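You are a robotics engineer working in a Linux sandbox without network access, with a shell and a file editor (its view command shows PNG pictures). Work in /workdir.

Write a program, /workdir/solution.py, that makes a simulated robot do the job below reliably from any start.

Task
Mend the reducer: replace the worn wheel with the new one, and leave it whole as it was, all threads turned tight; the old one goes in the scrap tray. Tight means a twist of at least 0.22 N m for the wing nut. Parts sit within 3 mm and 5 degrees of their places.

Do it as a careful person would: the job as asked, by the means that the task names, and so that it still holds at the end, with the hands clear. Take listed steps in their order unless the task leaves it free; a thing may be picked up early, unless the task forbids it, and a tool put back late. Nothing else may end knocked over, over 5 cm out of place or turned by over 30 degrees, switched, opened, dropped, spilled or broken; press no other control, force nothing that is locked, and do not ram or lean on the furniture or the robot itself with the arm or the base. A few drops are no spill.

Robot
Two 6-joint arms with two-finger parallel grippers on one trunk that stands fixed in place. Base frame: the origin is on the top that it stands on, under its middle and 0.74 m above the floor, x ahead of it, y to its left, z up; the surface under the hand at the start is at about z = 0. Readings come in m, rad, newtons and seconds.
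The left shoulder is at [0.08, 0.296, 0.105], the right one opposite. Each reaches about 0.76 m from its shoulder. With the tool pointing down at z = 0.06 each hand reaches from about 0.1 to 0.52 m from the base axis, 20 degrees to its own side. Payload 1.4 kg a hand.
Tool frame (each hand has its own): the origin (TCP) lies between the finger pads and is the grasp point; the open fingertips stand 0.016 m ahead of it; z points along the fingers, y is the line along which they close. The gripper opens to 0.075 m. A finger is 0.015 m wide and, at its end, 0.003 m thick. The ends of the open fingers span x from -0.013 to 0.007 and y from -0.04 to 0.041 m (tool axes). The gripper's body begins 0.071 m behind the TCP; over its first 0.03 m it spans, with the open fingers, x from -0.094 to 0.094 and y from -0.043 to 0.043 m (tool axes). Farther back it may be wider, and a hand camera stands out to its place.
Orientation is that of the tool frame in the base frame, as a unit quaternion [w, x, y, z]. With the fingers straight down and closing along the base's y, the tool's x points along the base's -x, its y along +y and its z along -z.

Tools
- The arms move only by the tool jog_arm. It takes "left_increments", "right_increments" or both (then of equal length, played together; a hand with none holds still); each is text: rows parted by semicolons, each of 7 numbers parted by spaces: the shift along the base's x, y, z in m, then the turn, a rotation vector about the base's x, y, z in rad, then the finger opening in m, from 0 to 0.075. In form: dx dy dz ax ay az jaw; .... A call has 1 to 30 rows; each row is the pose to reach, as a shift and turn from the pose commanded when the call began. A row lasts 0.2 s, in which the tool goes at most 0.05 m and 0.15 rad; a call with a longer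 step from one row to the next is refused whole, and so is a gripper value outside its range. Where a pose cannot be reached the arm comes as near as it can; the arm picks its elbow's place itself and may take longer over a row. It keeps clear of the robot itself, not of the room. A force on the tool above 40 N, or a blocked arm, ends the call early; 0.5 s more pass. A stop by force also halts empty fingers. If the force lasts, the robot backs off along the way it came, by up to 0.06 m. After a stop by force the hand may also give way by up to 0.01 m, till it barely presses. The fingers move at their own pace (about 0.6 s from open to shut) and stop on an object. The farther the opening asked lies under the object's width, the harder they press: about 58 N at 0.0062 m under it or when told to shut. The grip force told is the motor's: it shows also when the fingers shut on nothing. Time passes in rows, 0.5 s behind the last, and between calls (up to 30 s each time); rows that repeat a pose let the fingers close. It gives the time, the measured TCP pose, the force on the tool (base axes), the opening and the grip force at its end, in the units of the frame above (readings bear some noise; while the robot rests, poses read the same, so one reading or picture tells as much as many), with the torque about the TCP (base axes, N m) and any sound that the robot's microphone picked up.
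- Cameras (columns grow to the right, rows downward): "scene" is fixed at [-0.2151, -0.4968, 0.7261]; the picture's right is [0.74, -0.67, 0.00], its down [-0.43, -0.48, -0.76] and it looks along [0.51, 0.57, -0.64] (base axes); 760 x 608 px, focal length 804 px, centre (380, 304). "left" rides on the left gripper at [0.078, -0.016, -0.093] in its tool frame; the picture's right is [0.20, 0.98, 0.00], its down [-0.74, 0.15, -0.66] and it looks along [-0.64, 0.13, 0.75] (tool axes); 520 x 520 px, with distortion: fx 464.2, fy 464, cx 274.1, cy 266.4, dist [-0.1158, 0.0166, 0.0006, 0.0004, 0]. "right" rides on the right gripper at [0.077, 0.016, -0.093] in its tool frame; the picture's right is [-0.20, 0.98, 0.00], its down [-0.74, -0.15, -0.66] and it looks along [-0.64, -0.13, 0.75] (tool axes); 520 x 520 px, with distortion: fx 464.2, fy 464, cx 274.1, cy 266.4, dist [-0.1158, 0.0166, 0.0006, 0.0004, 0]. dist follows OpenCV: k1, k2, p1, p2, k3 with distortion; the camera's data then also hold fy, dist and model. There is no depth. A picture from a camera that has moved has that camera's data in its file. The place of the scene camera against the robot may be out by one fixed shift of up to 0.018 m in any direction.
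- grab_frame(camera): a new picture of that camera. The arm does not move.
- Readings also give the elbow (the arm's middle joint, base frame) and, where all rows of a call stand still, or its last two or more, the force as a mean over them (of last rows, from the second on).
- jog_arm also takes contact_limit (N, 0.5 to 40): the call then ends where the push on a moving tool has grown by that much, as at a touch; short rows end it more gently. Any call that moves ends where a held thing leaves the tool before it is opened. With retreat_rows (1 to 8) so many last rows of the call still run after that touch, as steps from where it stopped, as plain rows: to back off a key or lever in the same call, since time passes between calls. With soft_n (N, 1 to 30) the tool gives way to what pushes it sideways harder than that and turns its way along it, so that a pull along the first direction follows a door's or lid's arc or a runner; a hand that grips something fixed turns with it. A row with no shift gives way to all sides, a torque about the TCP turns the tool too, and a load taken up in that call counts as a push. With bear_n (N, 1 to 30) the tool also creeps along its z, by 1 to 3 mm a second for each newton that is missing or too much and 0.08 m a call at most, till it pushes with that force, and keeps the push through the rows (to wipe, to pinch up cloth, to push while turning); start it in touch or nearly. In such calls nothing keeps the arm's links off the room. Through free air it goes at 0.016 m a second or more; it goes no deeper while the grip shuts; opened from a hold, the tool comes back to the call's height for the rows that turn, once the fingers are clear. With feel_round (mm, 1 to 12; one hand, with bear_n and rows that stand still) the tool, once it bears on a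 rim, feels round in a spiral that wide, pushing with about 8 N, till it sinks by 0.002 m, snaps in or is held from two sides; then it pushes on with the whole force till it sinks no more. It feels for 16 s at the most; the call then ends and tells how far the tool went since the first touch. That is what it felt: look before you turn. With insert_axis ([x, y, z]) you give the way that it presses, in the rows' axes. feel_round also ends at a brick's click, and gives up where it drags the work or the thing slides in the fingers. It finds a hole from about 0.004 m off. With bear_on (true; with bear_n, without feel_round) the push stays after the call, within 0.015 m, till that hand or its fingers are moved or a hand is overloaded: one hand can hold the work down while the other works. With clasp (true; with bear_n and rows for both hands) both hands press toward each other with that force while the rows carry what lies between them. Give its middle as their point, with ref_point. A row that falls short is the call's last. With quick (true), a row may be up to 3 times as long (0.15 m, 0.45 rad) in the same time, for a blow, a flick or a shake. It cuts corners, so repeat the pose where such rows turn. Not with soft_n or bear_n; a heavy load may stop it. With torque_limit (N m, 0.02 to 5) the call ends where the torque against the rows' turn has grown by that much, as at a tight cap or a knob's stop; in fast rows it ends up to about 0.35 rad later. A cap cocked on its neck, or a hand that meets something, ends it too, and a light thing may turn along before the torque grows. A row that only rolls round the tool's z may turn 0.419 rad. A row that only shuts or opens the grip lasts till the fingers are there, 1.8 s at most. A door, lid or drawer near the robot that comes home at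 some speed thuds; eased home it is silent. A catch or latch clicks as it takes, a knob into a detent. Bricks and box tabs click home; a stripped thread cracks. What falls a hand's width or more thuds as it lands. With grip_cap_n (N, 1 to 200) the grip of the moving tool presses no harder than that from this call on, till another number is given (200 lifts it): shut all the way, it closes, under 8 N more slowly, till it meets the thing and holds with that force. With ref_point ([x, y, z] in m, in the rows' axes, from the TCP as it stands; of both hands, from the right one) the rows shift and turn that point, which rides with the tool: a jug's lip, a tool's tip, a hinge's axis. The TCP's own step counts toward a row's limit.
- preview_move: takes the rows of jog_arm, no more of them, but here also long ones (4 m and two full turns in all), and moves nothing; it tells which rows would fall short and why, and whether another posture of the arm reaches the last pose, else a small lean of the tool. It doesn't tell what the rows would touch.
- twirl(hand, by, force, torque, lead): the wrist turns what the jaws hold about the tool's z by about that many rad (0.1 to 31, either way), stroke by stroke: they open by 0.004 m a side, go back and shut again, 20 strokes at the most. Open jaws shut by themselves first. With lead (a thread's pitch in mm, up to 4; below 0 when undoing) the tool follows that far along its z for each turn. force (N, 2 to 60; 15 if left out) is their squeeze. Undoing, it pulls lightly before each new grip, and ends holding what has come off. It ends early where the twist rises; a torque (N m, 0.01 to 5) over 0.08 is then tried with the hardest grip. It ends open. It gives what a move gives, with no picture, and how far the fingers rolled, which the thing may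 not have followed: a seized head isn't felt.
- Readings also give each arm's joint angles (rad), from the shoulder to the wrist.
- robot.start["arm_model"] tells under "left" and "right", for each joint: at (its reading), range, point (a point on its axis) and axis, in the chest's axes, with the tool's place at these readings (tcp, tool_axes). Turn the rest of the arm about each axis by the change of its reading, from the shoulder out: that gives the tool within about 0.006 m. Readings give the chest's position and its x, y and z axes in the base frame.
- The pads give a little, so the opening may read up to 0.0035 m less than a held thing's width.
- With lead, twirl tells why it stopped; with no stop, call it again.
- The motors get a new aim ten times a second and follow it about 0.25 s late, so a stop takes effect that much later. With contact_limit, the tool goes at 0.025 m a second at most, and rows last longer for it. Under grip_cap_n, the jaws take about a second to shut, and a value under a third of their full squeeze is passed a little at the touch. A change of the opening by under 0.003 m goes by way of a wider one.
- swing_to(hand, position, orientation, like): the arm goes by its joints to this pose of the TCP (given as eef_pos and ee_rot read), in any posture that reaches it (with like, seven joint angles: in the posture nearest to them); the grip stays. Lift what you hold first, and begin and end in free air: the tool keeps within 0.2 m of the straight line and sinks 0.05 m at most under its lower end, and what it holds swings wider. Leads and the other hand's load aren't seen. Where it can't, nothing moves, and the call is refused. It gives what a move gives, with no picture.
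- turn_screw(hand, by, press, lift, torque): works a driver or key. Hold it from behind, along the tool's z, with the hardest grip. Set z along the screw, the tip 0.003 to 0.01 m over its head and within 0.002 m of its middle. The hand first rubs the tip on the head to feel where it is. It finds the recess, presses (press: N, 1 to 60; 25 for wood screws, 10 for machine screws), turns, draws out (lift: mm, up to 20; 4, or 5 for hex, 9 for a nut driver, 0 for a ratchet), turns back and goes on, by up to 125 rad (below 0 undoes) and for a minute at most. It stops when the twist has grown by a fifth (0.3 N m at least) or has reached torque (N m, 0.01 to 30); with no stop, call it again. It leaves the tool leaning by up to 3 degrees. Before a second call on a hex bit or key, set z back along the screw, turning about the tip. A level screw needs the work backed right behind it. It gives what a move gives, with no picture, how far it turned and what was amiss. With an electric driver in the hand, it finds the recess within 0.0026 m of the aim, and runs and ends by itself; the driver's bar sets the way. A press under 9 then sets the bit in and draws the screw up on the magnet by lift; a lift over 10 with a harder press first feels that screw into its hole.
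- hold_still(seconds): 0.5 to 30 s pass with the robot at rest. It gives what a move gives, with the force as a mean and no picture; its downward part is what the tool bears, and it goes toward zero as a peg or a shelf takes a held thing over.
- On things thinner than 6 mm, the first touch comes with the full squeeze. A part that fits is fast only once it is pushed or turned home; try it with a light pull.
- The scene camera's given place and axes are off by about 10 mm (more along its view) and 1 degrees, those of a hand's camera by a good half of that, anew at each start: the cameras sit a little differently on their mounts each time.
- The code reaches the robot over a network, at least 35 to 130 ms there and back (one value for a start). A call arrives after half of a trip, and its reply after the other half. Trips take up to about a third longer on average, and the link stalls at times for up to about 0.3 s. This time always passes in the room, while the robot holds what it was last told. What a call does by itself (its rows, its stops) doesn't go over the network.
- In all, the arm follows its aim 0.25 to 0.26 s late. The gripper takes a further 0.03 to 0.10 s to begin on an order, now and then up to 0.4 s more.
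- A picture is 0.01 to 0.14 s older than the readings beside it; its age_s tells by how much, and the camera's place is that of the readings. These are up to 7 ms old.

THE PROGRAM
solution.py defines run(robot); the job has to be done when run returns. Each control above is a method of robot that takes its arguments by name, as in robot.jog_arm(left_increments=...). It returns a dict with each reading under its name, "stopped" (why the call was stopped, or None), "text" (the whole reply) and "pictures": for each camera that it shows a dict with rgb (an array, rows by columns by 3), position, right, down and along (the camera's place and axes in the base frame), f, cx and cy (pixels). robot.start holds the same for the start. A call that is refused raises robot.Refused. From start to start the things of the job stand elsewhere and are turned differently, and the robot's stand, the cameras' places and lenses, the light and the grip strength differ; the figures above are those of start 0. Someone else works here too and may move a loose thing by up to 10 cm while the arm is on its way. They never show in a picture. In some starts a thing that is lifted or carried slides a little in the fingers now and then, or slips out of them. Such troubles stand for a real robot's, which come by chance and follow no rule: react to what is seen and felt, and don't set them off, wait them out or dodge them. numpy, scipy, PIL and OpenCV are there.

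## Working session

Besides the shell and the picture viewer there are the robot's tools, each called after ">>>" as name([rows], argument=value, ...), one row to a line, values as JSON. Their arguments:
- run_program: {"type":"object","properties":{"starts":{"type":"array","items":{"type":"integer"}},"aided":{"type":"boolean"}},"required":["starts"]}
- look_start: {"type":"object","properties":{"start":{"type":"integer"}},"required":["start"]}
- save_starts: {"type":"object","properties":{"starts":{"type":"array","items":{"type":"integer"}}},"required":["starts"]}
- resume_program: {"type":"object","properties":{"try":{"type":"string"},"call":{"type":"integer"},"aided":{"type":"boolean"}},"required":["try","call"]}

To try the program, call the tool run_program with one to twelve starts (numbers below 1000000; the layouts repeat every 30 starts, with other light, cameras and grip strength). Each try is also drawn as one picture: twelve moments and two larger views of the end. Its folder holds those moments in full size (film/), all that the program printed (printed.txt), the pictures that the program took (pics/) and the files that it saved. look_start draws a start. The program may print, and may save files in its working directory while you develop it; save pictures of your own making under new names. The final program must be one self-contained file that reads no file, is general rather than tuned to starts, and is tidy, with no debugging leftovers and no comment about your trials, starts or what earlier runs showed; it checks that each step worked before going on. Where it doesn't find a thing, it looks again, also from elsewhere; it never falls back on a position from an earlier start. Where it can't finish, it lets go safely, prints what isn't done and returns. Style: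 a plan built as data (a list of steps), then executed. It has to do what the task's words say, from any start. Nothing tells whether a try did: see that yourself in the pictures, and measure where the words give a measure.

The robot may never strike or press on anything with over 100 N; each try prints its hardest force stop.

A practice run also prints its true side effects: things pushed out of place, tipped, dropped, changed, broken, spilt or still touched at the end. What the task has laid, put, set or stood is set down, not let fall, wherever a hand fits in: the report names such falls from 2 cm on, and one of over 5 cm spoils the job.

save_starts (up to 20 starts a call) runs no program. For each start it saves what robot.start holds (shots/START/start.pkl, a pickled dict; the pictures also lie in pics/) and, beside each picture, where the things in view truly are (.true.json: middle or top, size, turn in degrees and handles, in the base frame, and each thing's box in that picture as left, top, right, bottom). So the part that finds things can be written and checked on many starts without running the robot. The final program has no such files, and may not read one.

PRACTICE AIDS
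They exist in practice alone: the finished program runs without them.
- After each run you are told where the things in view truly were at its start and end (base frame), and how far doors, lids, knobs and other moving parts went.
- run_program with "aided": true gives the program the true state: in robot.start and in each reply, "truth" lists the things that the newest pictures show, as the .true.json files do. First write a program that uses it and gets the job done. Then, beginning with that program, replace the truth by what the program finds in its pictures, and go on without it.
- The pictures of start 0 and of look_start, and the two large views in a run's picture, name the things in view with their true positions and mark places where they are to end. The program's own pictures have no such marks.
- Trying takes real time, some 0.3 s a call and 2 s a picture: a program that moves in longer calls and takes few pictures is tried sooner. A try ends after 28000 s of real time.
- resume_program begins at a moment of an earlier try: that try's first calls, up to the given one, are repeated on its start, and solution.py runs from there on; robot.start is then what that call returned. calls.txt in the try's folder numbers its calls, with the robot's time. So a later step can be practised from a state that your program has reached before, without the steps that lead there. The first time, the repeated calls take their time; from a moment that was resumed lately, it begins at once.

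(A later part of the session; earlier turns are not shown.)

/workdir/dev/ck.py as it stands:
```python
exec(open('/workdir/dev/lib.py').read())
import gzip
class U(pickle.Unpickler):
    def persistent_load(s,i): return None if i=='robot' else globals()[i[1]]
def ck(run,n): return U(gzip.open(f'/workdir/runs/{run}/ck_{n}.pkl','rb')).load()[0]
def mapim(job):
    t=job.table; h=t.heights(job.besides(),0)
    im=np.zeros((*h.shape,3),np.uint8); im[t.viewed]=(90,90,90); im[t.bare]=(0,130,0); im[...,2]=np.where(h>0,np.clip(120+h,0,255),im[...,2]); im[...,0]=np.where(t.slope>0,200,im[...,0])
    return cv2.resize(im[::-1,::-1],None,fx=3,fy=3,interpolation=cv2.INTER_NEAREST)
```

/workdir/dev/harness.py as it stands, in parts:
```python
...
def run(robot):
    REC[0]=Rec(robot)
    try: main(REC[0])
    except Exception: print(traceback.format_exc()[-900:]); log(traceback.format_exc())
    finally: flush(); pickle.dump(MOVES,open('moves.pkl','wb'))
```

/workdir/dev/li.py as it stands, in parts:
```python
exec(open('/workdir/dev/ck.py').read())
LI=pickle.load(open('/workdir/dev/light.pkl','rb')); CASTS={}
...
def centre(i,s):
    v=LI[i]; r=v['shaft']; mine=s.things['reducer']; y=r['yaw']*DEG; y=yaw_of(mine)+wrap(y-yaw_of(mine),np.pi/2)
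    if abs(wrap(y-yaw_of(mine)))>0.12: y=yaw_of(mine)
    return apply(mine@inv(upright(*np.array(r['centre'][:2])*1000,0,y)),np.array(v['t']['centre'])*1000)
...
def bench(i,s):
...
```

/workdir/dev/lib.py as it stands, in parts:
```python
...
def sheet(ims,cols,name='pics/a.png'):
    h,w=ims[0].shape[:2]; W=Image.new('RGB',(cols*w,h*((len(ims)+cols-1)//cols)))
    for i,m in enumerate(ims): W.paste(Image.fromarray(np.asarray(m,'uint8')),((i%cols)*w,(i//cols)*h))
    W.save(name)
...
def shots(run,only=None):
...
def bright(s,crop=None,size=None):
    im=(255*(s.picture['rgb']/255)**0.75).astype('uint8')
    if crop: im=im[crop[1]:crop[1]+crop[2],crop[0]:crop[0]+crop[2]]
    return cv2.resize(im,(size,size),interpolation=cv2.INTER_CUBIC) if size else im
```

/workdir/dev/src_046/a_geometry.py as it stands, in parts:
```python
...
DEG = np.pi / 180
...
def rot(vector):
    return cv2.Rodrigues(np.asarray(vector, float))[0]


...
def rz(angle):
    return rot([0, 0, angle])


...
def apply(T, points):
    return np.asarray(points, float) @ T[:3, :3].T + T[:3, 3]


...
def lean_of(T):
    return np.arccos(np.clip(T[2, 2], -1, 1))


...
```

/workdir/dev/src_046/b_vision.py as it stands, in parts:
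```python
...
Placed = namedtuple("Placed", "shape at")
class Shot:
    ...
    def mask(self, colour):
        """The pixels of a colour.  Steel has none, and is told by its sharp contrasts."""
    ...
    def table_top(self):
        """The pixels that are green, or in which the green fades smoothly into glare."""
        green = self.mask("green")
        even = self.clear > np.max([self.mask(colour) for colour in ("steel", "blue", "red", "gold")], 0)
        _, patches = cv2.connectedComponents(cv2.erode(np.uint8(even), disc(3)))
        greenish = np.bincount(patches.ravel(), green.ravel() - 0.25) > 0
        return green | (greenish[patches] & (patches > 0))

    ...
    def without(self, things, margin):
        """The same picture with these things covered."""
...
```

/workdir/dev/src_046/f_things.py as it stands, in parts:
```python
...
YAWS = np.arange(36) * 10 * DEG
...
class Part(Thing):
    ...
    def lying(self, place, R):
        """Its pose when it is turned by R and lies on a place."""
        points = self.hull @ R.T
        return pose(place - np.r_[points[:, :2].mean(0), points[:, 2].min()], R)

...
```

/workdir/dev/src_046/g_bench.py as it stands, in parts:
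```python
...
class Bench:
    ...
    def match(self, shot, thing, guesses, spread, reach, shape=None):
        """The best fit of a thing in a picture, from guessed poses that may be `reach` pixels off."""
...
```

>>> run_program(starts=[383,384,385,386,387,388,389,376,319,320,321,328], aided=true)

```text
start 383: the program ran to its end; ended at 894 s after 716 calls; force stops 0; side effects: none; picture: runs/046_start383/film.png
truly, at the start (base frame, m): keyed shaft middle [0.22, 0.05, 0.047], turned -180.0 degrees; new wheel middle [0.063, 0.155, 0.016], turned 44.0 degrees; side cover middle [0.22, 0.05, 0.061], turned -90.0 degrees; wing nut middle [0.18, 0.09, 0.069], turned -90.0 degrees; wing nut middle [0.26, 0.01, 0.069], turned -90.0 degrees; scrap tray top [0.254, -0.185, 0.004], turned 46.0 degrees; scrap tray middle [0.254, -0.185, 0.018], turned 46.0 degrees; leaflet middle [0.551, 0.084, 0.133], turned -92.0 degrees; reducer housing middle [0.227, 0.04, 0.036], turned -90.0 degrees
truly, at the end (base frame, m): keyed shaft middle [0.22, 0.05, 0.047], turned 179.0 degrees; side cover middle [0.22, 0.05, 0.061], turned -90.0 degrees; wing nut middle [0.26, 0.01, 0.069], turned 76.0 degrees; worn wheel middle [0.254, -0.188, 0.02], turned 95.0 degrees; scrap tray top [0.254, -0.185, 0.004], turned 46.0 degrees; scrap tray middle [0.254, -0.185, 0.018], turned 46.0 degrees; reducer housing middle [0.227, 0.04, 0.036], turned -90.0 degrees; leaflet middle [0.551, 0.084, 0.133], turned -92.0 degrees
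take off the first wing nut: test drop
fit the new wheel: the left hand does not get to its place
fit the new wheel: the left hand does not get to its place
tighten the second wing nut: the fingers lost the second wing nut
end: call 716, 894 s (real 1848)

start 384: the program ran to its end; ended at 884 s after 665 calls; force stops 0; side effects: none; picture: runs/046_start384/film.png
truly, at the start (base frame, m): keyed shaft middle [0.22, 0.15, 0.047], turned -180.0 degrees; new wheel middle [0.141, -0.003, 0.016], turned 110.0 degrees; side cover middle [0.22, 0.15, 0.061], turned -90.0 degrees; wing nut middle [0.18, 0.19, 0.069], turned -90.0 degrees; wing nut middle [0.26, 0.11, 0.069], turned -90.0 degrees; reducer housing middle [0.227, 0.14, 0.036], turned -90.0 degrees; leaflet middle [0.431, 0.116, 0.133], turned -89.0 degrees; scrap tray middle [0.214, -0.205, 0.018], turned -106.0 degrees
truly, at the end (base frame, m): keyed shaft middle [0.22, 0.15, 0.047], turned 180.0 degrees; side cover middle [0.22, 0.15, 0.061], turned -90.0 degrees; wing nut middle [0.18, 0.19, 0.069], turned 99.0 degrees; wing nut middle [0.295, 0.158, 0.011], turned -5.0 degrees; worn wheel middle [0.213, -0.206, 0.02], turned 84.0 degrees; scrap tray top [0.214, -0.205, 0.004], turned -106.0 degrees; scrap tray middle [0.214, -0.205, 0.018], turned -106.0 degrees; reducer housing middle [0.227, 0.14, 0.036], turned -90.0 degrees; leaflet middle [0.437, 0.113, 0.133], turned -89.0 degrees
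take off the second wing nut: test drop
take off the spacer: test drop
take off the spacer: the hand has no room for the spacer
put on the first wing nut: test drop
put on the second wing nut: test drop
put on the second wing nut: the fingers missed the second wing nut
put on the second wing nut: the hand has no room for the second wing nut
put on the second wing nut: the hand has no room for the second wing nut
put on the second wing nut: the hand has no room for the second wing nut
put on the second wing nut: the hand has no room for the second wing nut
put on the second wing nut: the hand has no room for the second wing nut
 TRUE [295 158 0] y-5.0 l0
GAVE UP
end: call 665, 884 s (real 1632)

start 385: the program ran to its end; ended at 871 s after 654 calls; force stops 0; side effects: none; picture: runs/046_start385/film.png
truly, at the start (base frame, m): keyed shaft middle [0.22, 0.15, 0.047], turned -180.0 degrees; new wheel middle [0.286, -0.018, 0.016], turned 18.0 degrees; side cover middle [0.22, 0.15, 0.061], turned -90.0 degrees; wing nut middle [0.18, 0.19, 0.069], turned -90.0 degrees; wing nut middle [0.26, 0.11, 0.069], turned -90.0 degrees; scrap tray top [0.278, -0.195, 0.004], turned -116.0 degrees; leaflet middle [0.527, 0.208, 0.133], turned -84.0 degrees; scrap tray middle [0.278, -0.195, 0.018], turned -116.0 degrees; reducer housing middle [0.227, 0.14, 0.036], turned -90.0 degrees
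truly, at the end (base frame, m): keyed shaft middle [0.22, 0.15, 0.047], turned 180.0 degrees; side cover middle [0.22, 0.15, 0.061], turned -90.0 degrees; wing nut middle [0.26, 0.11, 0.069], turned -81.0 degrees; worn wheel middle [0.278, -0.195, 0.02], turned 94.0 degrees; scrap tray top [0.278, -0.195, 0.004], turned -116.0 degrees; scrap tray middle [0.278, -0.195, 0.018], turned -116.0 degrees; reducer housing middle [0.227, 0.14, 0.036], turned -90.0 degrees; leaflet middle [0.527, 0.208, 0.133], turned -84.0 degrees
take off the first wing nut: test drop
fit the spacer: test drop
put on the first wing nut: test drop
put on the first wing nut: the first wing nut is not where it was
end: call 654, 871 s (real 1664)

start 386: the program ran to its end; ended at 914 s after 691 calls; force stops 0; side effects: none; picture: runs/046_start386/film.png
truly, at the start (base frame, m): keyed shaft middle [0.22, 0.15, 0.047], turned -180.0 degrees; new wheel middle [0.201, -0.011, 0.016], turned -89.0 degrees; side cover middle [0.22, 0.15, 0.061], turned -90.0 degrees; wing nut middle [0.18, 0.19, 0.069], turned -90.0 degrees; wing nut middle [0.26, 0.11, 0.069], turned -90.0 degrees; scrap tray top [0.259, -0.21, 0.004], turned -63.0 degrees; scrap tray middle [0.259, -0.21, 0.018], turned -63.0 degrees; reducer housing middle [0.227, 0.14, 0.036], turned -90.0 degrees; leaflet middle [0.483, 0.147, 0.133], turned -80.0 degrees
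truly, at the end (base frame, m): keyed shaft middle [0.22, 0.15, 0.047], turned 180.0 degrees; side cover middle [0.22, 0.15, 0.061], turned -90.0 degrees; wing nut middle [0.18, 0.19, 0.069], turned 94.0 degrees; wing nut middle [0.26, 0.11, 0.069], turned -86.0 degrees; worn wheel middle [0.258, -0.213, 0.02], turned 67.0 degrees; scrap tray top [0.259, -0.21, 0.004], turned -63.0 degrees; scrap tray middle [0.259, -0.21, 0.018], turned -63.0 degrees; reducer housing middle [0.227, 0.14, 0.036], turned -90.0 degrees; leaflet middle [0.483, 0.147, 0.133], turned -80.0 degrees
take off the first wing nut: test drop
fit the spacer: test drop
put on the first wing nut: test drop
put on the second wing nut: test drop
end: call 691, 914 s (real 1793)

start 387: the program ran to its end; ended at 1135 s after 741 calls; force stops 0; side effects: none; picture: runs/046_start387/film.png
truly, at the start (base frame, m): keyed shaft middle [0.22, 0.15, 0.047], turned -180.0 degrees; new wheel middle [0.19, 0.298, 0.016], turned 60.0 degrees; side cover middle [0.22, 0.15, 0.061], turned -90.0 degrees; wing nut middle [0.18, 0.19, 0.069], turned -90.0 degrees; wing nut middle [0.26, 0.11, 0.069], turned -90.0 degrees; scrap tray top [0.311, -0.212, 0.004], turned -53.0 degrees; scrap tray middle [0.311, -0.212, 0.018], turned -53.0 degrees; leaflet middle [0.545, 0.107, 0.133], turned -91.0 degrees; reducer housing middle [0.227, 0.14, 0.036], turned -90.0 degrees
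truly, at the end (base frame, m): keyed shaft middle [0.22, 0.15, 0.047], turned -180.0 degrees; new wheel middle [0.22, 0.15, 0.034], turned -180.0 degrees; steel spacer middle [0.274, 0.285, 0.011], turned -93.0 degrees; side cover middle [0.355, 0.278, 0.013], turned -50.0 degrees; wing nut middle [0.245, 0.243, 0.011], turned 173.0 degrees; wing nut middle [0.309, 0.405, 0.011], turned 20.0 degrees; worn wheel middle [0.311, -0.213, 0.02], turned 87.0 degrees; scrap tray top [0.311, -0.212, 0.004], turned -53.0 degrees; scrap tray middle [0.311, -0.212, 0.018], turned -53.0 degrees; reducer housing middle [0.227, 0.14, 0.036], turned -90.0 degrees; leaflet middle [0.545, 0.107, 0.133], turned -91.0 degrees
take off the first wing nut: test drop
fit the spacer: test drop
fit the spacer: the spacer is not to be seen
fit the spacer: the fingers missed the spacer
fit the spacer: the spacer is not to be seen
fit the spacer: the fingers missed the spacer
fit the spacer: the fingers missed the spacer
fit the spacer: the fingers missed the spacer
 TRUE [274 285 -4] y-93.0 l90
GAVE UP
end: call 741, 1135 s (real 1978)

start 388: the program ran to its end; ended at 964 s after 659 calls; force stops 0; side effects: none; picture: runs/046_start388/film.png
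truly, at the start (base frame, m): keyed shaft middle [0.22, 0.1, 0.047], turned -180.0 degrees; new wheel middle [0.305, -0.027, 0.016], turned -1.0 degrees; side cover middle [0.22, 0.1, 0.061], turned -90.0 degrees; wing nut middle [0.18, 0.14, 0.069], turned -90.0 degrees; wing nut middle [0.26, 0.06, 0.069], turned -90.0 degrees; scrap tray top [0.32, -0.201, 0.004], turned -81.0 degrees; scrap tray middle [0.32, -0.201, 0.018], turned -81.0 degrees; leaflet middle [0.509, 0.115, 0.133], turned -82.0 degrees; reducer housing middle [0.227, 0.09, 0.036], turned -90.0 degrees
truly, at the end (base frame, m): keyed shaft middle [0.22, 0.1, 0.047], turned 180.0 degrees; side cover middle [0.22, 0.1, 0.061], turned -90.0 degrees; wing nut middle [0.18, 0.14, 0.069], turned 83.0 degrees; wing nut middle [0.26, 0.06, 0.069], turned -90.0 degrees; worn wheel middle [0.321, -0.201, 0.02], turned 109.0 degrees; scrap tray top [0.32, -0.201, 0.004], turned -81.0 degrees; scrap tray middle [0.32, -0.201, 0.018], turned -81.0 degrees; reducer housing middle [0.227, 0.09, 0.036], turned -90.0 degrees; leaflet middle [0.509, 0.115, 0.133], turned -82.0 degrees
fit the spacer: test drop
tighten the second wing nut: the fingers lost the second wing nut
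end: call 659, 964 s (real 1843)

start 389: the program ran to its end; ended at 1065 s after 701 calls; force stops 0; side effects: none; picture: runs/046_start389/film.png
truly, at the start (base frame, m): keyed shaft middle [0.22, 0.15, 0.047], turned -180.0 degrees; new wheel middle [0.31, -0.026, 0.016], turned 51.0 degrees; side cover middle [0.22, 0.15, 0.061], turned -90.0 degrees; wing nut middle [0.18, 0.19, 0.069], turned -90.0 degrees; wing nut middle [0.26, 0.11, 0.069], turned -90.0 degrees; scrap tray top [0.357, -0.187, 0.004], turned -61.0 degrees; leaflet middle [0.488, 0.201, 0.133], turned -91.0 degrees; scrap tray middle [0.357, -0.187, 0.018], turned -61.0 degrees; reducer housing middle [0.227, 0.14, 0.036], turned -90.0 degrees
truly, at the end (base frame, m): keyed shaft middle [0.22, 0.15, 0.047], turned -180.0 degrees; new wheel middle [0.22, 0.15, 0.034], turned -180.0 degrees; steel spacer middle [0.291, 0.288, 0.032], turned -50.0 degrees; side cover middle [0.287, 0.301, 0.013], turned -50.0 degrees; wing nut middle [0.271, 0.438, 0.011], turned -150.0 degrees; worn wheel middle [0.357, -0.19, 0.02], turned 78.0 degrees; scrap tray top [0.357, -0.187, 0.004], turned -61.0 degrees; reducer housing middle [0.227, 0.141, 0.036], turned -90.0 degrees; scrap tray middle [0.357, -0.187, 0.018], turned -61.0 degrees; leaflet middle [0.488, 0.201, 0.133], turned -91.0 degrees
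fit the new wheel: the left arm was stopped: stopped in row 11 (left hand): the held thing left the tool; the commanded pose is now the measured one
fit the spacer: test drop
fit the spacer: the fingers missed the spacer
fit the spacer: the fingers missed the spacer
fit the spacer: the fingers missed the spacer
fit the spacer: the fingers missed the spacer
fit the spacer: the spacer is not to be seen
fit the spacer: the spacer is not to be seen
 TRUE [291 288 26] y-50.0 l0
GAVE UP
end: call 701, 1064 s (real 1804)

start 376: the program ran to its end; ended at 936 s after 692 calls; force stops 0; side effects: none; picture: runs/046_start376/film.png
truly, at the start (base frame, m): keyed shaft middle [0.22, 0.15, 0.047], turned -180.0 degrees; new wheel middle [0.282, 0.0, 0.016], turned 49.0 degrees; side cover middle [0.22, 0.15, 0.061], turned -90.0 degrees; wing nut middle [0.18, 0.19, 0.069], turned -90.0 degrees; wing nut middle [0.26, 0.11, 0.069], turned -90.0 degrees; scrap tray top [0.311, -0.201, 0.004], turned -91.0 degrees; scrap tray middle [0.311, -0.201, 0.018], turned -91.0 degrees; leaflet middle [0.491, 0.252, 0.133], turned -74.0 degrees; reducer housing middle [0.227, 0.14, 0.036], turned -90.0 degrees
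truly, at the end (base frame, m): keyed shaft middle [0.22, 0.15, 0.047], turned -180.0 degrees; side cover middle [0.22, 0.15, 0.061], turned -90.0 degrees; wing nut middle [0.18, 0.19, 0.069], turned 84.0 degrees; wing nut middle [0.26, 0.11, 0.069], turned 83.0 degrees; worn wheel middle [0.314, -0.201, 0.02], turned 89.0 degrees; scrap tray top [0.311, -0.201, 0.004], turned -91.0 degrees; scrap tray middle [0.311, -0.201, 0.018], turned -91.0 degrees; reducer housing middle [0.227, 0.14, 0.036], turned -90.0 degrees; leaflet middle [0.491, 0.252, 0.133], turned -74.0 degrees
take off the spacer: test drop
put on the first wing nut: test drop
put on the second wing nut: test drop
end: call 692, 936 s (real 1895)

start 319: the program ran to its end; ended at 961 s after 640 calls; force stops 0; side effects: none; picture: runs/046_start319/film.png
truly, at the start (base frame, m): keyed shaft middle [0.22, 0.15, 0.047], turned -180.0 degrees; new wheel middle [0.335, -0.015, 0.016], turned 113.0 degrees; side cover middle [0.22, 0.15, 0.061], turned -90.0 degrees; wing nut middle [0.18, 0.19, 0.069], turned -90.0 degrees; wing nut middle [0.26, 0.11, 0.069], turned -90.0 degrees; scrap tray top [0.337, -0.194, 0.004], turned -105.0 degrees; leaflet middle [0.505, 0.205, 0.133], turned -91.0 degrees; scrap tray middle [0.337, -0.194, 0.018], turned -105.0 degrees; reducer housing middle [0.227, 0.14, 0.036], turned -90.0 degrees
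truly, at the end (base frame, m): keyed shaft middle [0.22, 0.15, 0.047], turned 180.0 degrees; side cover middle [0.22, 0.15, 0.061], turned -90.0 degrees; wing nut middle [0.26, 0.11, 0.069], turned -84.0 degrees; worn wheel middle [0.338, -0.195, 0.02], turned 94.0 degrees; scrap tray top [0.337, -0.194, 0.004], turned -105.0 degrees; scrap tray middle [0.337, -0.194, 0.018], turned -105.0 degrees; reducer housing middle [0.227, 0.141, 0.036], turned -90.0 degrees; leaflet middle [0.505, 0.205, 0.133], turned -91.0 degrees
fit the spacer: test drop
put on the second wing nut: test drop
end: call 640, 961 s (real 1804)

start 320: the program ran to its end; ended at 943 s after 698 calls; force stops 0; side effects: none; picture: runs/046_start320/film.png
truly, at the start (base frame, m): keyed shaft middle [0.22, 0.1, 0.047], turned -180.0 degrees; new wheel middle [0.251, -0.071, 0.016], turned -124.0 degrees; side cover middle [0.22, 0.1, 0.061], turned -90.0 degrees; wing nut middle [0.18, 0.14, 0.069], turned -90.0 degrees; wing nut middle [0.26, 0.06, 0.069], turned -90.0 degrees; leaflet middle [0.542, 0.185, 0.133], turned -94.0 degrees; scrap tray middle [0.216, -0.239, 0.018], turned -78.0 degrees; reducer housing middle [0.227, 0.09, 0.036], turned -90.0 degrees
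truly, at the end (base frame, m): keyed shaft middle [0.22, 0.1, 0.047], turned 180.0 degrees; side cover middle [0.22, 0.1, 0.061], turned -90.0 degrees; wing nut middle [0.18, 0.14, 0.069], turned 81.0 degrees; wing nut middle [0.26, 0.06, 0.069], turned -94.0 degrees; worn wheel middle [0.219, -0.24, 0.02], turned 101.0 degrees; scrap tray top [0.216, -0.239, 0.004], turned -78.0 degrees; scrap tray middle [0.216, -0.239, 0.018], turned -78.0 degrees; reducer housing middle [0.227, 0.09, 0.036], turned -90.0 degrees; leaflet middle [0.542, 0.185, 0.133], turned -94.0 degrees
fit the spacer: test drop
put on the first wing nut: test drop
put on the second wing nut: test drop
end: call 698, 943 s (real 1834)

start 321: the program ran to its end; ended at 932 s after 686 calls; force stops 0; side effects: none; picture: runs/046_start321/film.png
truly, at the start (base frame, m): keyed shaft middle [0.22, 0.15, 0.047], turned -180.0 degrees; new wheel middle [0.344, 0.147, 0.016], turned 28.0 degrees; side cover middle [0.22, 0.15, 0.061], turned -90.0 degrees; wing nut middle [0.18, 0.19, 0.069], turned -90.0 degrees; wing nut middle [0.26, 0.11, 0.069], turned -90.0 degrees; scrap tray top [0.167, -0.137, 0.004], turned -112.0 degrees; reducer housing middle [0.227, 0.14, 0.036], turned -90.0 degrees; leaflet middle [0.532, 0.03, 0.133], turned -97.0 degrees; scrap tray middle [0.167, -0.137, 0.018], turned -112.0 degrees
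truly, at the end (base frame, m): keyed shaft middle [0.22, 0.15, 0.047], turned 180.0 degrees; side cover middle [0.22, 0.15, 0.061], turned -90.0 degrees; wing nut middle [0.18, 0.19, 0.069], turned -97.0 degrees; wing nut middle [0.26, 0.11, 0.069], turned 85.0 degrees; worn wheel middle [0.166, -0.138, 0.02], turned 96.0 degrees; reducer housing middle [0.227, 0.14, 0.036], turned -90.0 degrees; scrap tray middle [0.167, -0.137, 0.018], turned -112.0 degrees; leaflet middle [0.532, 0.03, 0.133], turned -97.0 degrees
take off the first wing nut: test drop
fit the spacer: test drop
put on the second wing nut: test drop
put on the second wing nut: the left arm was stopped: stopped in row 10 (left hand): the held thing left the tool; the commanded pose is now the measured one
end: call 686, 932 s (real 1829)

start 328: the program ran to its end; ended at 968 s after 569 calls; force stops 0; side effects: none; picture: runs/046_start328/film.png
truly, at the start (base frame, m): keyed shaft middle [0.22, 0.1, 0.047], turned -180.0 degrees; new wheel middle [0.305, -0.027, 0.016], turned -1.0 degrees; side cover middle [0.22, 0.1, 0.061], turned -90.0 degrees; wing nut middle [0.18, 0.14, 0.069], turned -90.0 degrees; wing nut middle [0.26, 0.06, 0.069], turned -90.0 degrees; scrap tray middle [0.32, -0.201, 0.018], turned -81.0 degrees; leaflet middle [0.509, 0.115, 0.133], turned -82.0 degrees; reducer housing middle [0.227, 0.09, 0.036], turned -90.0 degrees
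truly, at the end (base frame, m): keyed shaft middle [0.22, 0.1, 0.047], turned -180.0 degrees; new wheel middle [0.305, -0.027, 0.016], turned -1.0 degrees; steel spacer middle [0.386, 0.242, 0.011], turned 74.0 degrees; side cover middle [0.272, 0.254, 0.013], turned -70.0 degrees; wing nut middle [0.297, 0.386, 0.011], turned 20.0 degrees; wing nut middle [0.303, 0.121, 0.011], turned -3.0 degrees; worn wheel middle [0.22, 0.1, 0.034], turned -180.0 degrees; scrap tray top [0.32, -0.201, 0.004], turned -81.0 degrees; scrap tray middle [0.32, -0.201, 0.018], turned -81.0 degrees; reducer housing middle [0.227, 0.091, 0.036], turned -90.0 degrees; leaflet middle [0.51, 0.115, 0.133], turned -83.0 degrees
take off the second wing nut: test drop
take off the spacer: test drop
take off the spacer: the spacer is not to be seen
take off the spacer: the fingers missed the spacer
take off the spacer: the spacer is not to be seen
take off the spacer: the fingers missed the spacer
take off the spacer: the fingers missed the spacer
take off the spacer: the spacer is not to be seen

GAVE UP
end: call 569, 968 s (real 1669)
```

```bash
cd /workdir; for r in 046_start383 046_start388 045_start374; do grep -B5 -A8 "TROUBLE the fingers lost" runs/$r/log.txt | cut -c1-170; echo; done
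```

```text
[653 803s] sight True sc 0.84 n97 reducer [221.9  52.6   0. ] y0.2 l0.0 TRUE [220 50 4] y180.0 l0
[653 803s] on_peg True sc 0.75/0.74/0.51 n100 second wing nut [262.1  12.7  61.8] y127.8 l0.0 TRUE [260 10 62] y127.0 l0
[658 824s] spin  by -12.57 M 0.09 w 12.9 second wing nut [262.1  12.7  59.8] y120.3 l0.0
[659 824s] sight True sc 0.84 n102 reducer [221.7  52.8   0. ] y0.1 l0.0 TRUE [220 50 4] y180.0 l0
[659 824s] on_peg True sc 0.70/0.58/0.69 n83 second wing nut [261.7  12.8  59.9] y137.0 l0.0 TRUE [260 10 60] y137.0 l0
[661 831s]  !!!! TROUBLE the fingers lost the second wing nut
[661 831s] recover  ...
[663 834s]  travel  left hand [255.5  13.8 113.8] y-148.7 l0.3 w 31.1 calls 1
[663 834s] recover 
[664 837s] travel  left hand [257.4  16.2  97.2] y-55.2 l0.4 w 75.0 calls 1
[665 837s] sight True sc 0.87 n109 reducer [222.  53.   0.] y0.2 l0.0 TRUE [220 50 4] y180.0 l0
[665 837s] on_peg True sc 0.77/0.76/0.75 n121 second wing nut [262.1  13.2  59.4] y139.5 l0.0 TRUE [260 10 60] y-41.0 l0
[667 837s] stroke_for 3.6651914291880923 second wing nut [262.1  13.2  59.4] y139.5 l0.0
[668 839s]  travel  left hand [262.6  14.4  99.8] y-40.6 l0.1 w 43.9 calls 1

[612 863s]  shut  left hand [267.7  61.6  80.7] y-49.4 l0.3 w 12.7 calls 1 second wing nut [268.1  61.2  64.4] y130.6 l0.0
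[612 863s] grasp  second wing nut [268.1  61.2  64.4] y130.6 l0.0
[617 885s] spin  by -12.57 M 0.09 w 12.9 second wing nut [268.1  61.2  62.3] y130.6 l0.0
[618 885s] sight True sc 0.91 n81 reducer [227.5 100.6   0. ] y0.2 l0.0 TRUE [220 100 4] y180.0 l0
[618 885s] on_peg True sc 0.70/0.47/0.46 n96 second wing nut [267.7  60.8  62.3] y136.4 l0.0 TRUE [260 60 62] y-44.0 l0
[621 897s]  !!!! TROUBLE the fingers lost the second wing nut
[621 897s] recover  ...
[623 900s]  travel  left hand [258.3  58.7 115.2] y-138.5 l0.5 w 30.7 calls 1
[623 900s] recover 
[624 903s] travel  left hand [269.   56.7  99.7] y-49.2 l0.3 w 75.0 calls 1
[625 903s] sight True sc 0.93 n55 reducer [227.6 100.7   0. ] y0.3 l0.0 TRUE [220 100 4] y180.0 l0
[625 903s] on_peg True sc 0.81/0.81/0.81 n121 second wing nut [267.8  60.8  61.5] y-43.5 l0.0 TRUE [260 60 61] y-44.0 l0
[627 903s] stroke_for 3.839724354387525 second wing nut [267.8  60.8  61.5] y-43.5 l0.0
[628 906s]  travel  left hand [267.7  61.4  99.8] y-43.5 l0.3 w 43.9 calls 1

[127 202s]  sight True sc 0.92 n134 reducer [234.9  54.8   0. ] y0.2 l0.0 TRUE [220 50 4] y180.0 l0
[130 205s]  shut  left hand [275.5  14.9  73.8] y-89.4 l0.1 w 12.7 calls 1 second wing nut [275.   14.9  58.3] y-89.4 l0.0
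[130 205s] grasp  second wing nut [275.   14.9  58.3] y-89.4 l0.0
[137 236s] spin  by 19.87 M -0.10 w 12.7 second wing nut [275.   14.9  61.4] y-30.7 l0.0
[138 236s] sight True sc 0.86 n113 reducer [235.6  55.2   0. ] y0.2 l0.0 TRUE [220 50 4] y180.0 l0
[143 258s]  !!!! TROUBLE the fingers lost the second wing nut
[143 258s] recover  ...
[145 261s]  travel  left hand [278.   21.6 111.4] y38.6 l0.6 w 30.6 calls 1
[145 261s] recover 
[146 264s] travel  left hand [269.4  26.6 100.7] y-52.7 l0.2 w 75.0 calls 1
[147 264s] sight True sc 0.87 n163 reducer [235.5  54.9   0. ] y0.1 l0.0 TRUE [220 50 4] y180.0 l0
[147 264s] on_peg True sc 0.75/0.75/0.75 n118 second wing nut [275.6  15.   63. ] y109.6 l0.0 TRUE [260 10 63] y-71.0 l0
[149 264s] stroke_for 3.839724354387525 second wing nut [275.6  15.   63. ] y109.6 l0.0
[150 267s]  travel  left hand [275.7  13.3 106.8] y-70.5 l0.6 w 43.9 calls 1
```

```bash
cd /workdir && for r in 387 389 328; do awk '/DROP spacer/{f=1} f' runs/046_start$r/log.txt | grep -E "recognise True|TROUBLE|first_clear|shut" | cut -c1-190 | head -14; echo; done
```

```text
[375 519s]   !!!! TROUBLE test drop
[411 580s]  recognise True sc 0.00/0.00/0.00/0.00/0.00/0.05 n9 spacer [252.1 143.6  56.5] y89.7 l41.0
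[441 634s]  recognise True sc 0.00/0.00/0.00/0.00/0.00/0.05 n9 spacer [252.  145.7  56.6] y89.8 l41.1
[453 657s]  recognise True sc 0.00/0.00/0.00/0.00/0.00/0.00 n0 spacer [448.  -83.    7.1] y83.1 l38.8
[461 669s] !!!! TROUBLE the spacer is not to be seen
[469 680s]  recognise True sc 0.75/0.94/0.35/0.34/0.33/0.00 n76 spacer [273.7 285.4   9.6] y87.8 l87.2 TRUE [274 285 -4] y-93.0 l90
[477 696s]  recognise True sc 0.56/0.70/0.32/0.60/0.26/0.00 n69 spacer [284.1 283.6  11.1] y89.6 l89.8 TRUE [274 285 -4] y-93.0 l90
[530 788s]  recognise True sc 0.60/0.45/0.51/0.49/0.31/0.00 n33 spacer [221.1 100.7  62.7] y0.2 l82.2 TRUE [274 285 -4] y-93.0 l90
[531 788s]  first_clear hand [219.9  88.3  71.4] y-88.3 l24.1 w 20.9 cost 0.75 of best 0.60 part tilt 60
[537 798s]   !!!! TROUBLE the fingers missed the spacer
[614 927s]  recognise True sc 0.00/0.00/0.00/0.00/0.00/0.00 n0 spacer [450.4 -84.8   6.9] y76.8 l39.1
[622 938s] !!!! TROUBLE the spacer is not to be seen
[630 948s]  recognise True sc 0.75/0.48/0.77/0.78/0.42/0.04 n108 spacer [223.1 101.   63.4] y-0.0 l81.4 TRUE [274 285 -4] y-93.0 l90
[631 948s]  first_clear hand [221.9  88.7  72.2] y-88.5 l23.3 w 20.9 cost 1.75 of best 1.16 part tilt 60

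[399 560s]   !!!! TROUBLE test drop
[418 592s]  recognise True sc 0.18/0.23/0.39/0.38/0.43/0.00 n95 spacer [ 278.8 -145.7    5.5] y30.9 l28.8 TRUE [291 288 26] y-50.0 l0
[447 648s]  recognise True sc 0.40/0.36/0.26/0.22/0.22/0.16 n95 spacer [408.9 417.1  11.4] y-167.6 l84.0 TRUE [291 288 26] y-50.0 l0
[475 696s]  recognise True sc 0.32/0.60/0.30/0.26/0.29/0.01 n92 spacer [209.3 103.5  61.8] y0.4 l74.8 TRUE [291 288 26] y-50.0 l0
[476 696s]  first_clear hand [206.3  90.8  74.7] y-80.9 l36.0 w 20.9 cost 0.67 of best 0.50 part tilt 50
[483 706s]   !!!! TROUBLE the fingers missed the spacer
[491 716s]  recognise True sc 0.72/0.54/0.77/0.77/0.77/0.01 n110 spacer [216.4 102.8  62.6] y0.2 l81.4 TRUE [291 288 26] y-50.0 l0
[492 716s]  first_clear hand [215.2  90.5  71.4] y-88.2 l23.4 w 20.9 cost 1.75 of best 1.17 part tilt 60
[498 726s]   !!!! TROUBLE the fingers missed the spacer
[506 736s]  recognise True sc 0.75/0.50/0.79/0.44/0.78/0.01 n108 spacer [221.  101.8  63.1] y0.1 l83.8 TRUE [291 288 26] y-50.0 l0
[507 736s]  first_clear hand [217.6  89.   75.8] y-86.2 l36.9 w 20.9 cost 2.87 of best 1.20 part tilt 60
[513 746s]   !!!! TROUBLE the fingers missed the spacer
[521 757s]  recognise True sc 0.73/0.57/0.77/0.76/0.75/0.01 n108 spacer [222.  102.2  62.9] y0.3 l83.7 TRUE [291 288 26] y-50.0 l0
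[522 757s]  first_clear hand [217.2  89.6  76. ] y-66.0 l46.7 w 20.9 cost 3.16 of best 1.19 part tilt 63

[236 378s]   !!!! TROUBLE test drop
[322 533s] !!!! TROUBLE the spacer is not to be seen
[328 539s]  recognise True sc 0.25/0.33/0.36/0.35/0.42/0.22 n42 spacer [413.4 305.   10.3] y-163.7 l85.5 TRUE [386 242 -4] y74.0 l90
[342 569s]  recognise True sc 0.31/0.34/0.63/0.57/0.62/0.05 n114 spacer [255.9 103.6  57.7] y83.9 l43.9 TRUE [386 242 -4] y74.0 l90
[343 569s]  first_clear hand [264.5 104.7  72.2] y-10.4 l16.4 w 20.9 cost 0.28 of best 0.27 part tilt 30
[348 578s]   !!!! TROUBLE the fingers missed the spacer
[433 734s] !!!! TROUBLE the spacer is not to be seen
[449 762s]  recognise True sc 0.51/0.47/0.45/0.88/0.54/0.00 n49 spacer [253.5 108.   58.4] y90.1 l40.8 TRUE [386 242 -4] y74.0 l90
[450 762s]  first_clear hand [261.2 107.4  73.4] y7.8 l12.2 w 20.9 cost 0.31 of best 0.25 part tilt 30
[455 772s]   !!!! TROUBLE the fingers missed the spacer
[471 800s]  recognise True sc 0.42/0.54/0.53/0.94/0.53/0.00 n48 spacer [254.3 108.   58.3] y90.1 l40.9 TRUE [386 242 -4] y74.0 l90
[472 800s]  first_clear hand [263.2 111.1  73.1] y-41.9 l30.2 w 20.9 cost 0.35 of best 0.25 part tilt 30
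[478 809s]   !!!! TROUBLE the fingers missed the spacer
[565 962s] !!!! TROUBLE the spacer is not to be seen
```

```bash
cd /workdir && cat > /tmp/a.py <<'E'
exec(open('/workdir/dev/ck.py').read())
ims=[]
for run,ns in(('046_start387',(411,453,469,471,473,477,530)),('046_start389',(418,447,491)),('046_start328',(328,342))):
    S=shots(run,ns)
    for n in ns:
        im=bright(S[n],size=390); cv2.putText(im,run[-3:]+':%d'%n,(5,380),0,0.7,(255,255,0),2); ims.append(im)
sheet(ims,4)
E
python3 /tmp/a.py
```

```text
(no output)
```

View /workdir/pics/a.png

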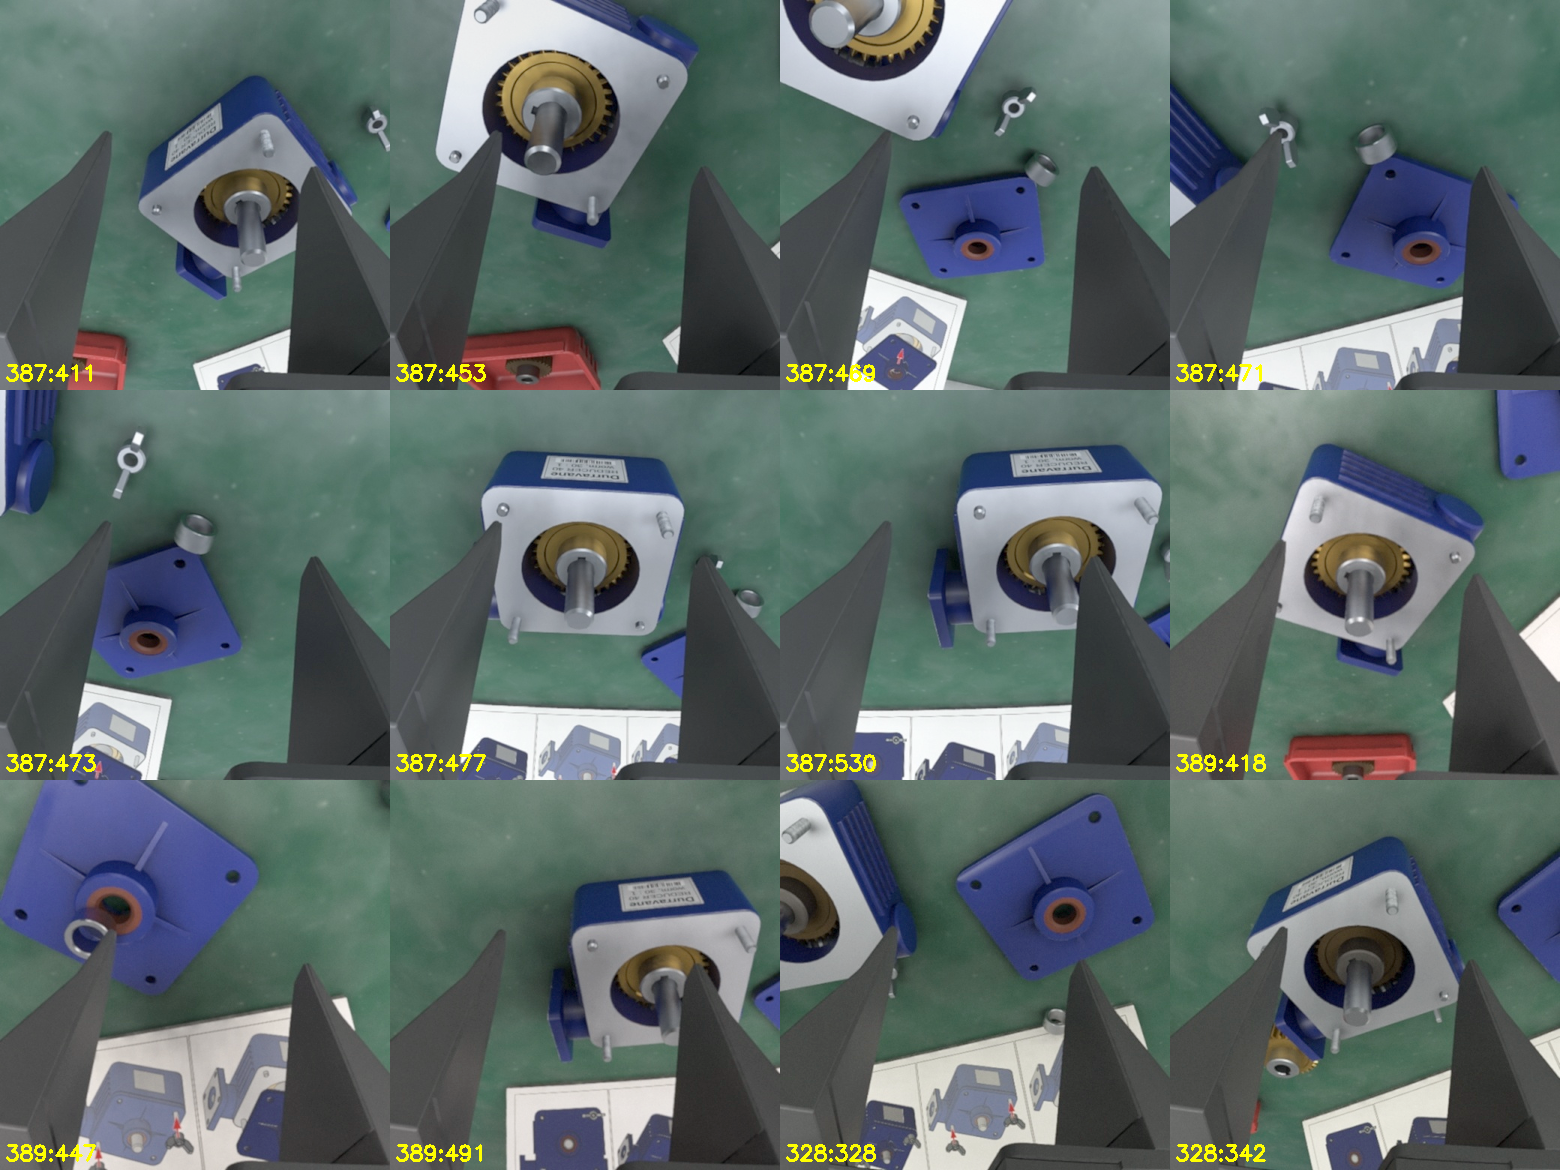

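```bash
cd /workdir && sed -i "s/0\[2-4\]\*/0[3-4]*/" /tmp/c2.py && python3 /tmp/c2.py | tail -n +42 | cut -c1-110; cat > /tmp/a.py <<'E'
exec(open('/workdir/dev/li.py').read())
i=next(i for i,v in enumerate(LI) if v['run']=='046_start387' and 'spacer' in v['t']['name'])
S=shots('046_start387',(469,471,473,475,530)); ims=[]
for n,s in S.items():
    job,part=bench(i,s); c=centre(i,s)
    for lean in part.leans:
        f=job.match(s,part,[part.lying(c*[1,1,0],rz(y)@rot([lean,0,0])) for y in YAWS],(4,4,2.5,3,3,5),60,part.all_round)
        g=s.mask('green')|s.mask('blue')|s.mask('red'); a,b,d=(s.without([Placed(part.shape,f.at)],k).clear for k in(0,3,12))
        print(n,'%.2f'%f.score,f.count,'l%.0f'%(lean_of(f.at)/DEG),apply(f.at,[0,0,6])-c,'%.2f %.2f'%(g[s.clear>a].mean(),g[b>d].mean()))
    ims.append(cv2.resize(np.dstack([s.table_top()*200,s.mask('green')*150,s.mask('blue')*255]).astype('uint8'),(300,300)))
sheet(ims,5)
E
python3 /tmp/a.py
```

```text
41 046_start319 steel spacer [0.281, 0.231, 0.011] 31 [382, 384]
42 046_start320 steel spacer [0.305, 0.22, 0.016] 0 [378, 380, 382]
43 046_start320 wing nut [0.313, 0.132, 0.011] 0 [599, 601, 603]
44 046_start321 wing nut [0.242, 0.231, 0.011] 0 [130, 132, 134, 136, 165, 171]
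45 046_start321 steel spacer [0.302, 0.278, 0.016] 0 [337, 339, 341]
46 046_start328 wing nut [0.303, 0.121, 0.011] 0 [184, 186, 188, 190, 196, 216]
47 046_start328 steel spacer [0.386, 0.242, 0.011] 90 [243, 245, 247, 249, 257, 260]
48 046_start376 wing nut [0.301, 0.157, 0.011] 0 [552, 554, 556, 558, 560, 562]
49 046_start384 wing nut [0.304, 0.236, 0.011] 0 [186, 188, 190, 192, 194, 220]
50 046_start384 steel spacer [0.261, 0.234, 0.011] 90 [243, 245, 247, 249, 251, 255]
51 046_start384 wing nut [0.298, 0.167, 0.011] 0 [596, 598, 600, 602, 606]
52 046_start384 wing nut [0.295, 0.158, 0.011] 0 [623, 625, 629, 633, 637, 641]
53 046_start386 steel spacer [0.259, 0.379, 0.016] 0 [361, 363]
54 046_start387 wing nut [0.245, 0.243, 0.011] 0 [132, 134, 136, 138, 167, 173]
55 046_start387 steel spacer [0.274, 0.285, 0.011] 90 [380, 382, 384, 386, 388, 390]
56 046_start388 steel spacer [0.309, 0.305, 0.016] 0 [407, 409]
57 046_start389 steel spacer [0.291, 0.288, 0.032] 0 [404, 406, 408, 410, 412, 414]
469 0.42 91 l35 [ 0.86 -1.07 -0.04] 0.39 0.99
469 0.69 95 l93 [ 0.91 -0.58 -0.67] 0.36 0.98
471 0.36 91 l35 [ 3.77 -2.33 -1.67] 0.35 0.99
471 0.63 95 l87 [ 1.63 -0.82 -0.72] 0.35 0.99
473 0.32 92 l34 [ 2.86 -0.08 -0.82] 0.32 0.99
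473 0.64 95 l90 [-1.02 -1.55  2.51] 0.34 0.99
475 0.02 91 l35 [-46.77 -20.04  -0.29] 1.00 1.00
475 0.01 95 l90 [-45.95 -20.79  -0.48] 1.00 1.00
530 0.25 44 l33 [-44.15 -50.19  -0.22] 0.92 0.39
530 0.29 65 l91 [-44.18 -51.25  -0.91] 0.93 0.48
```

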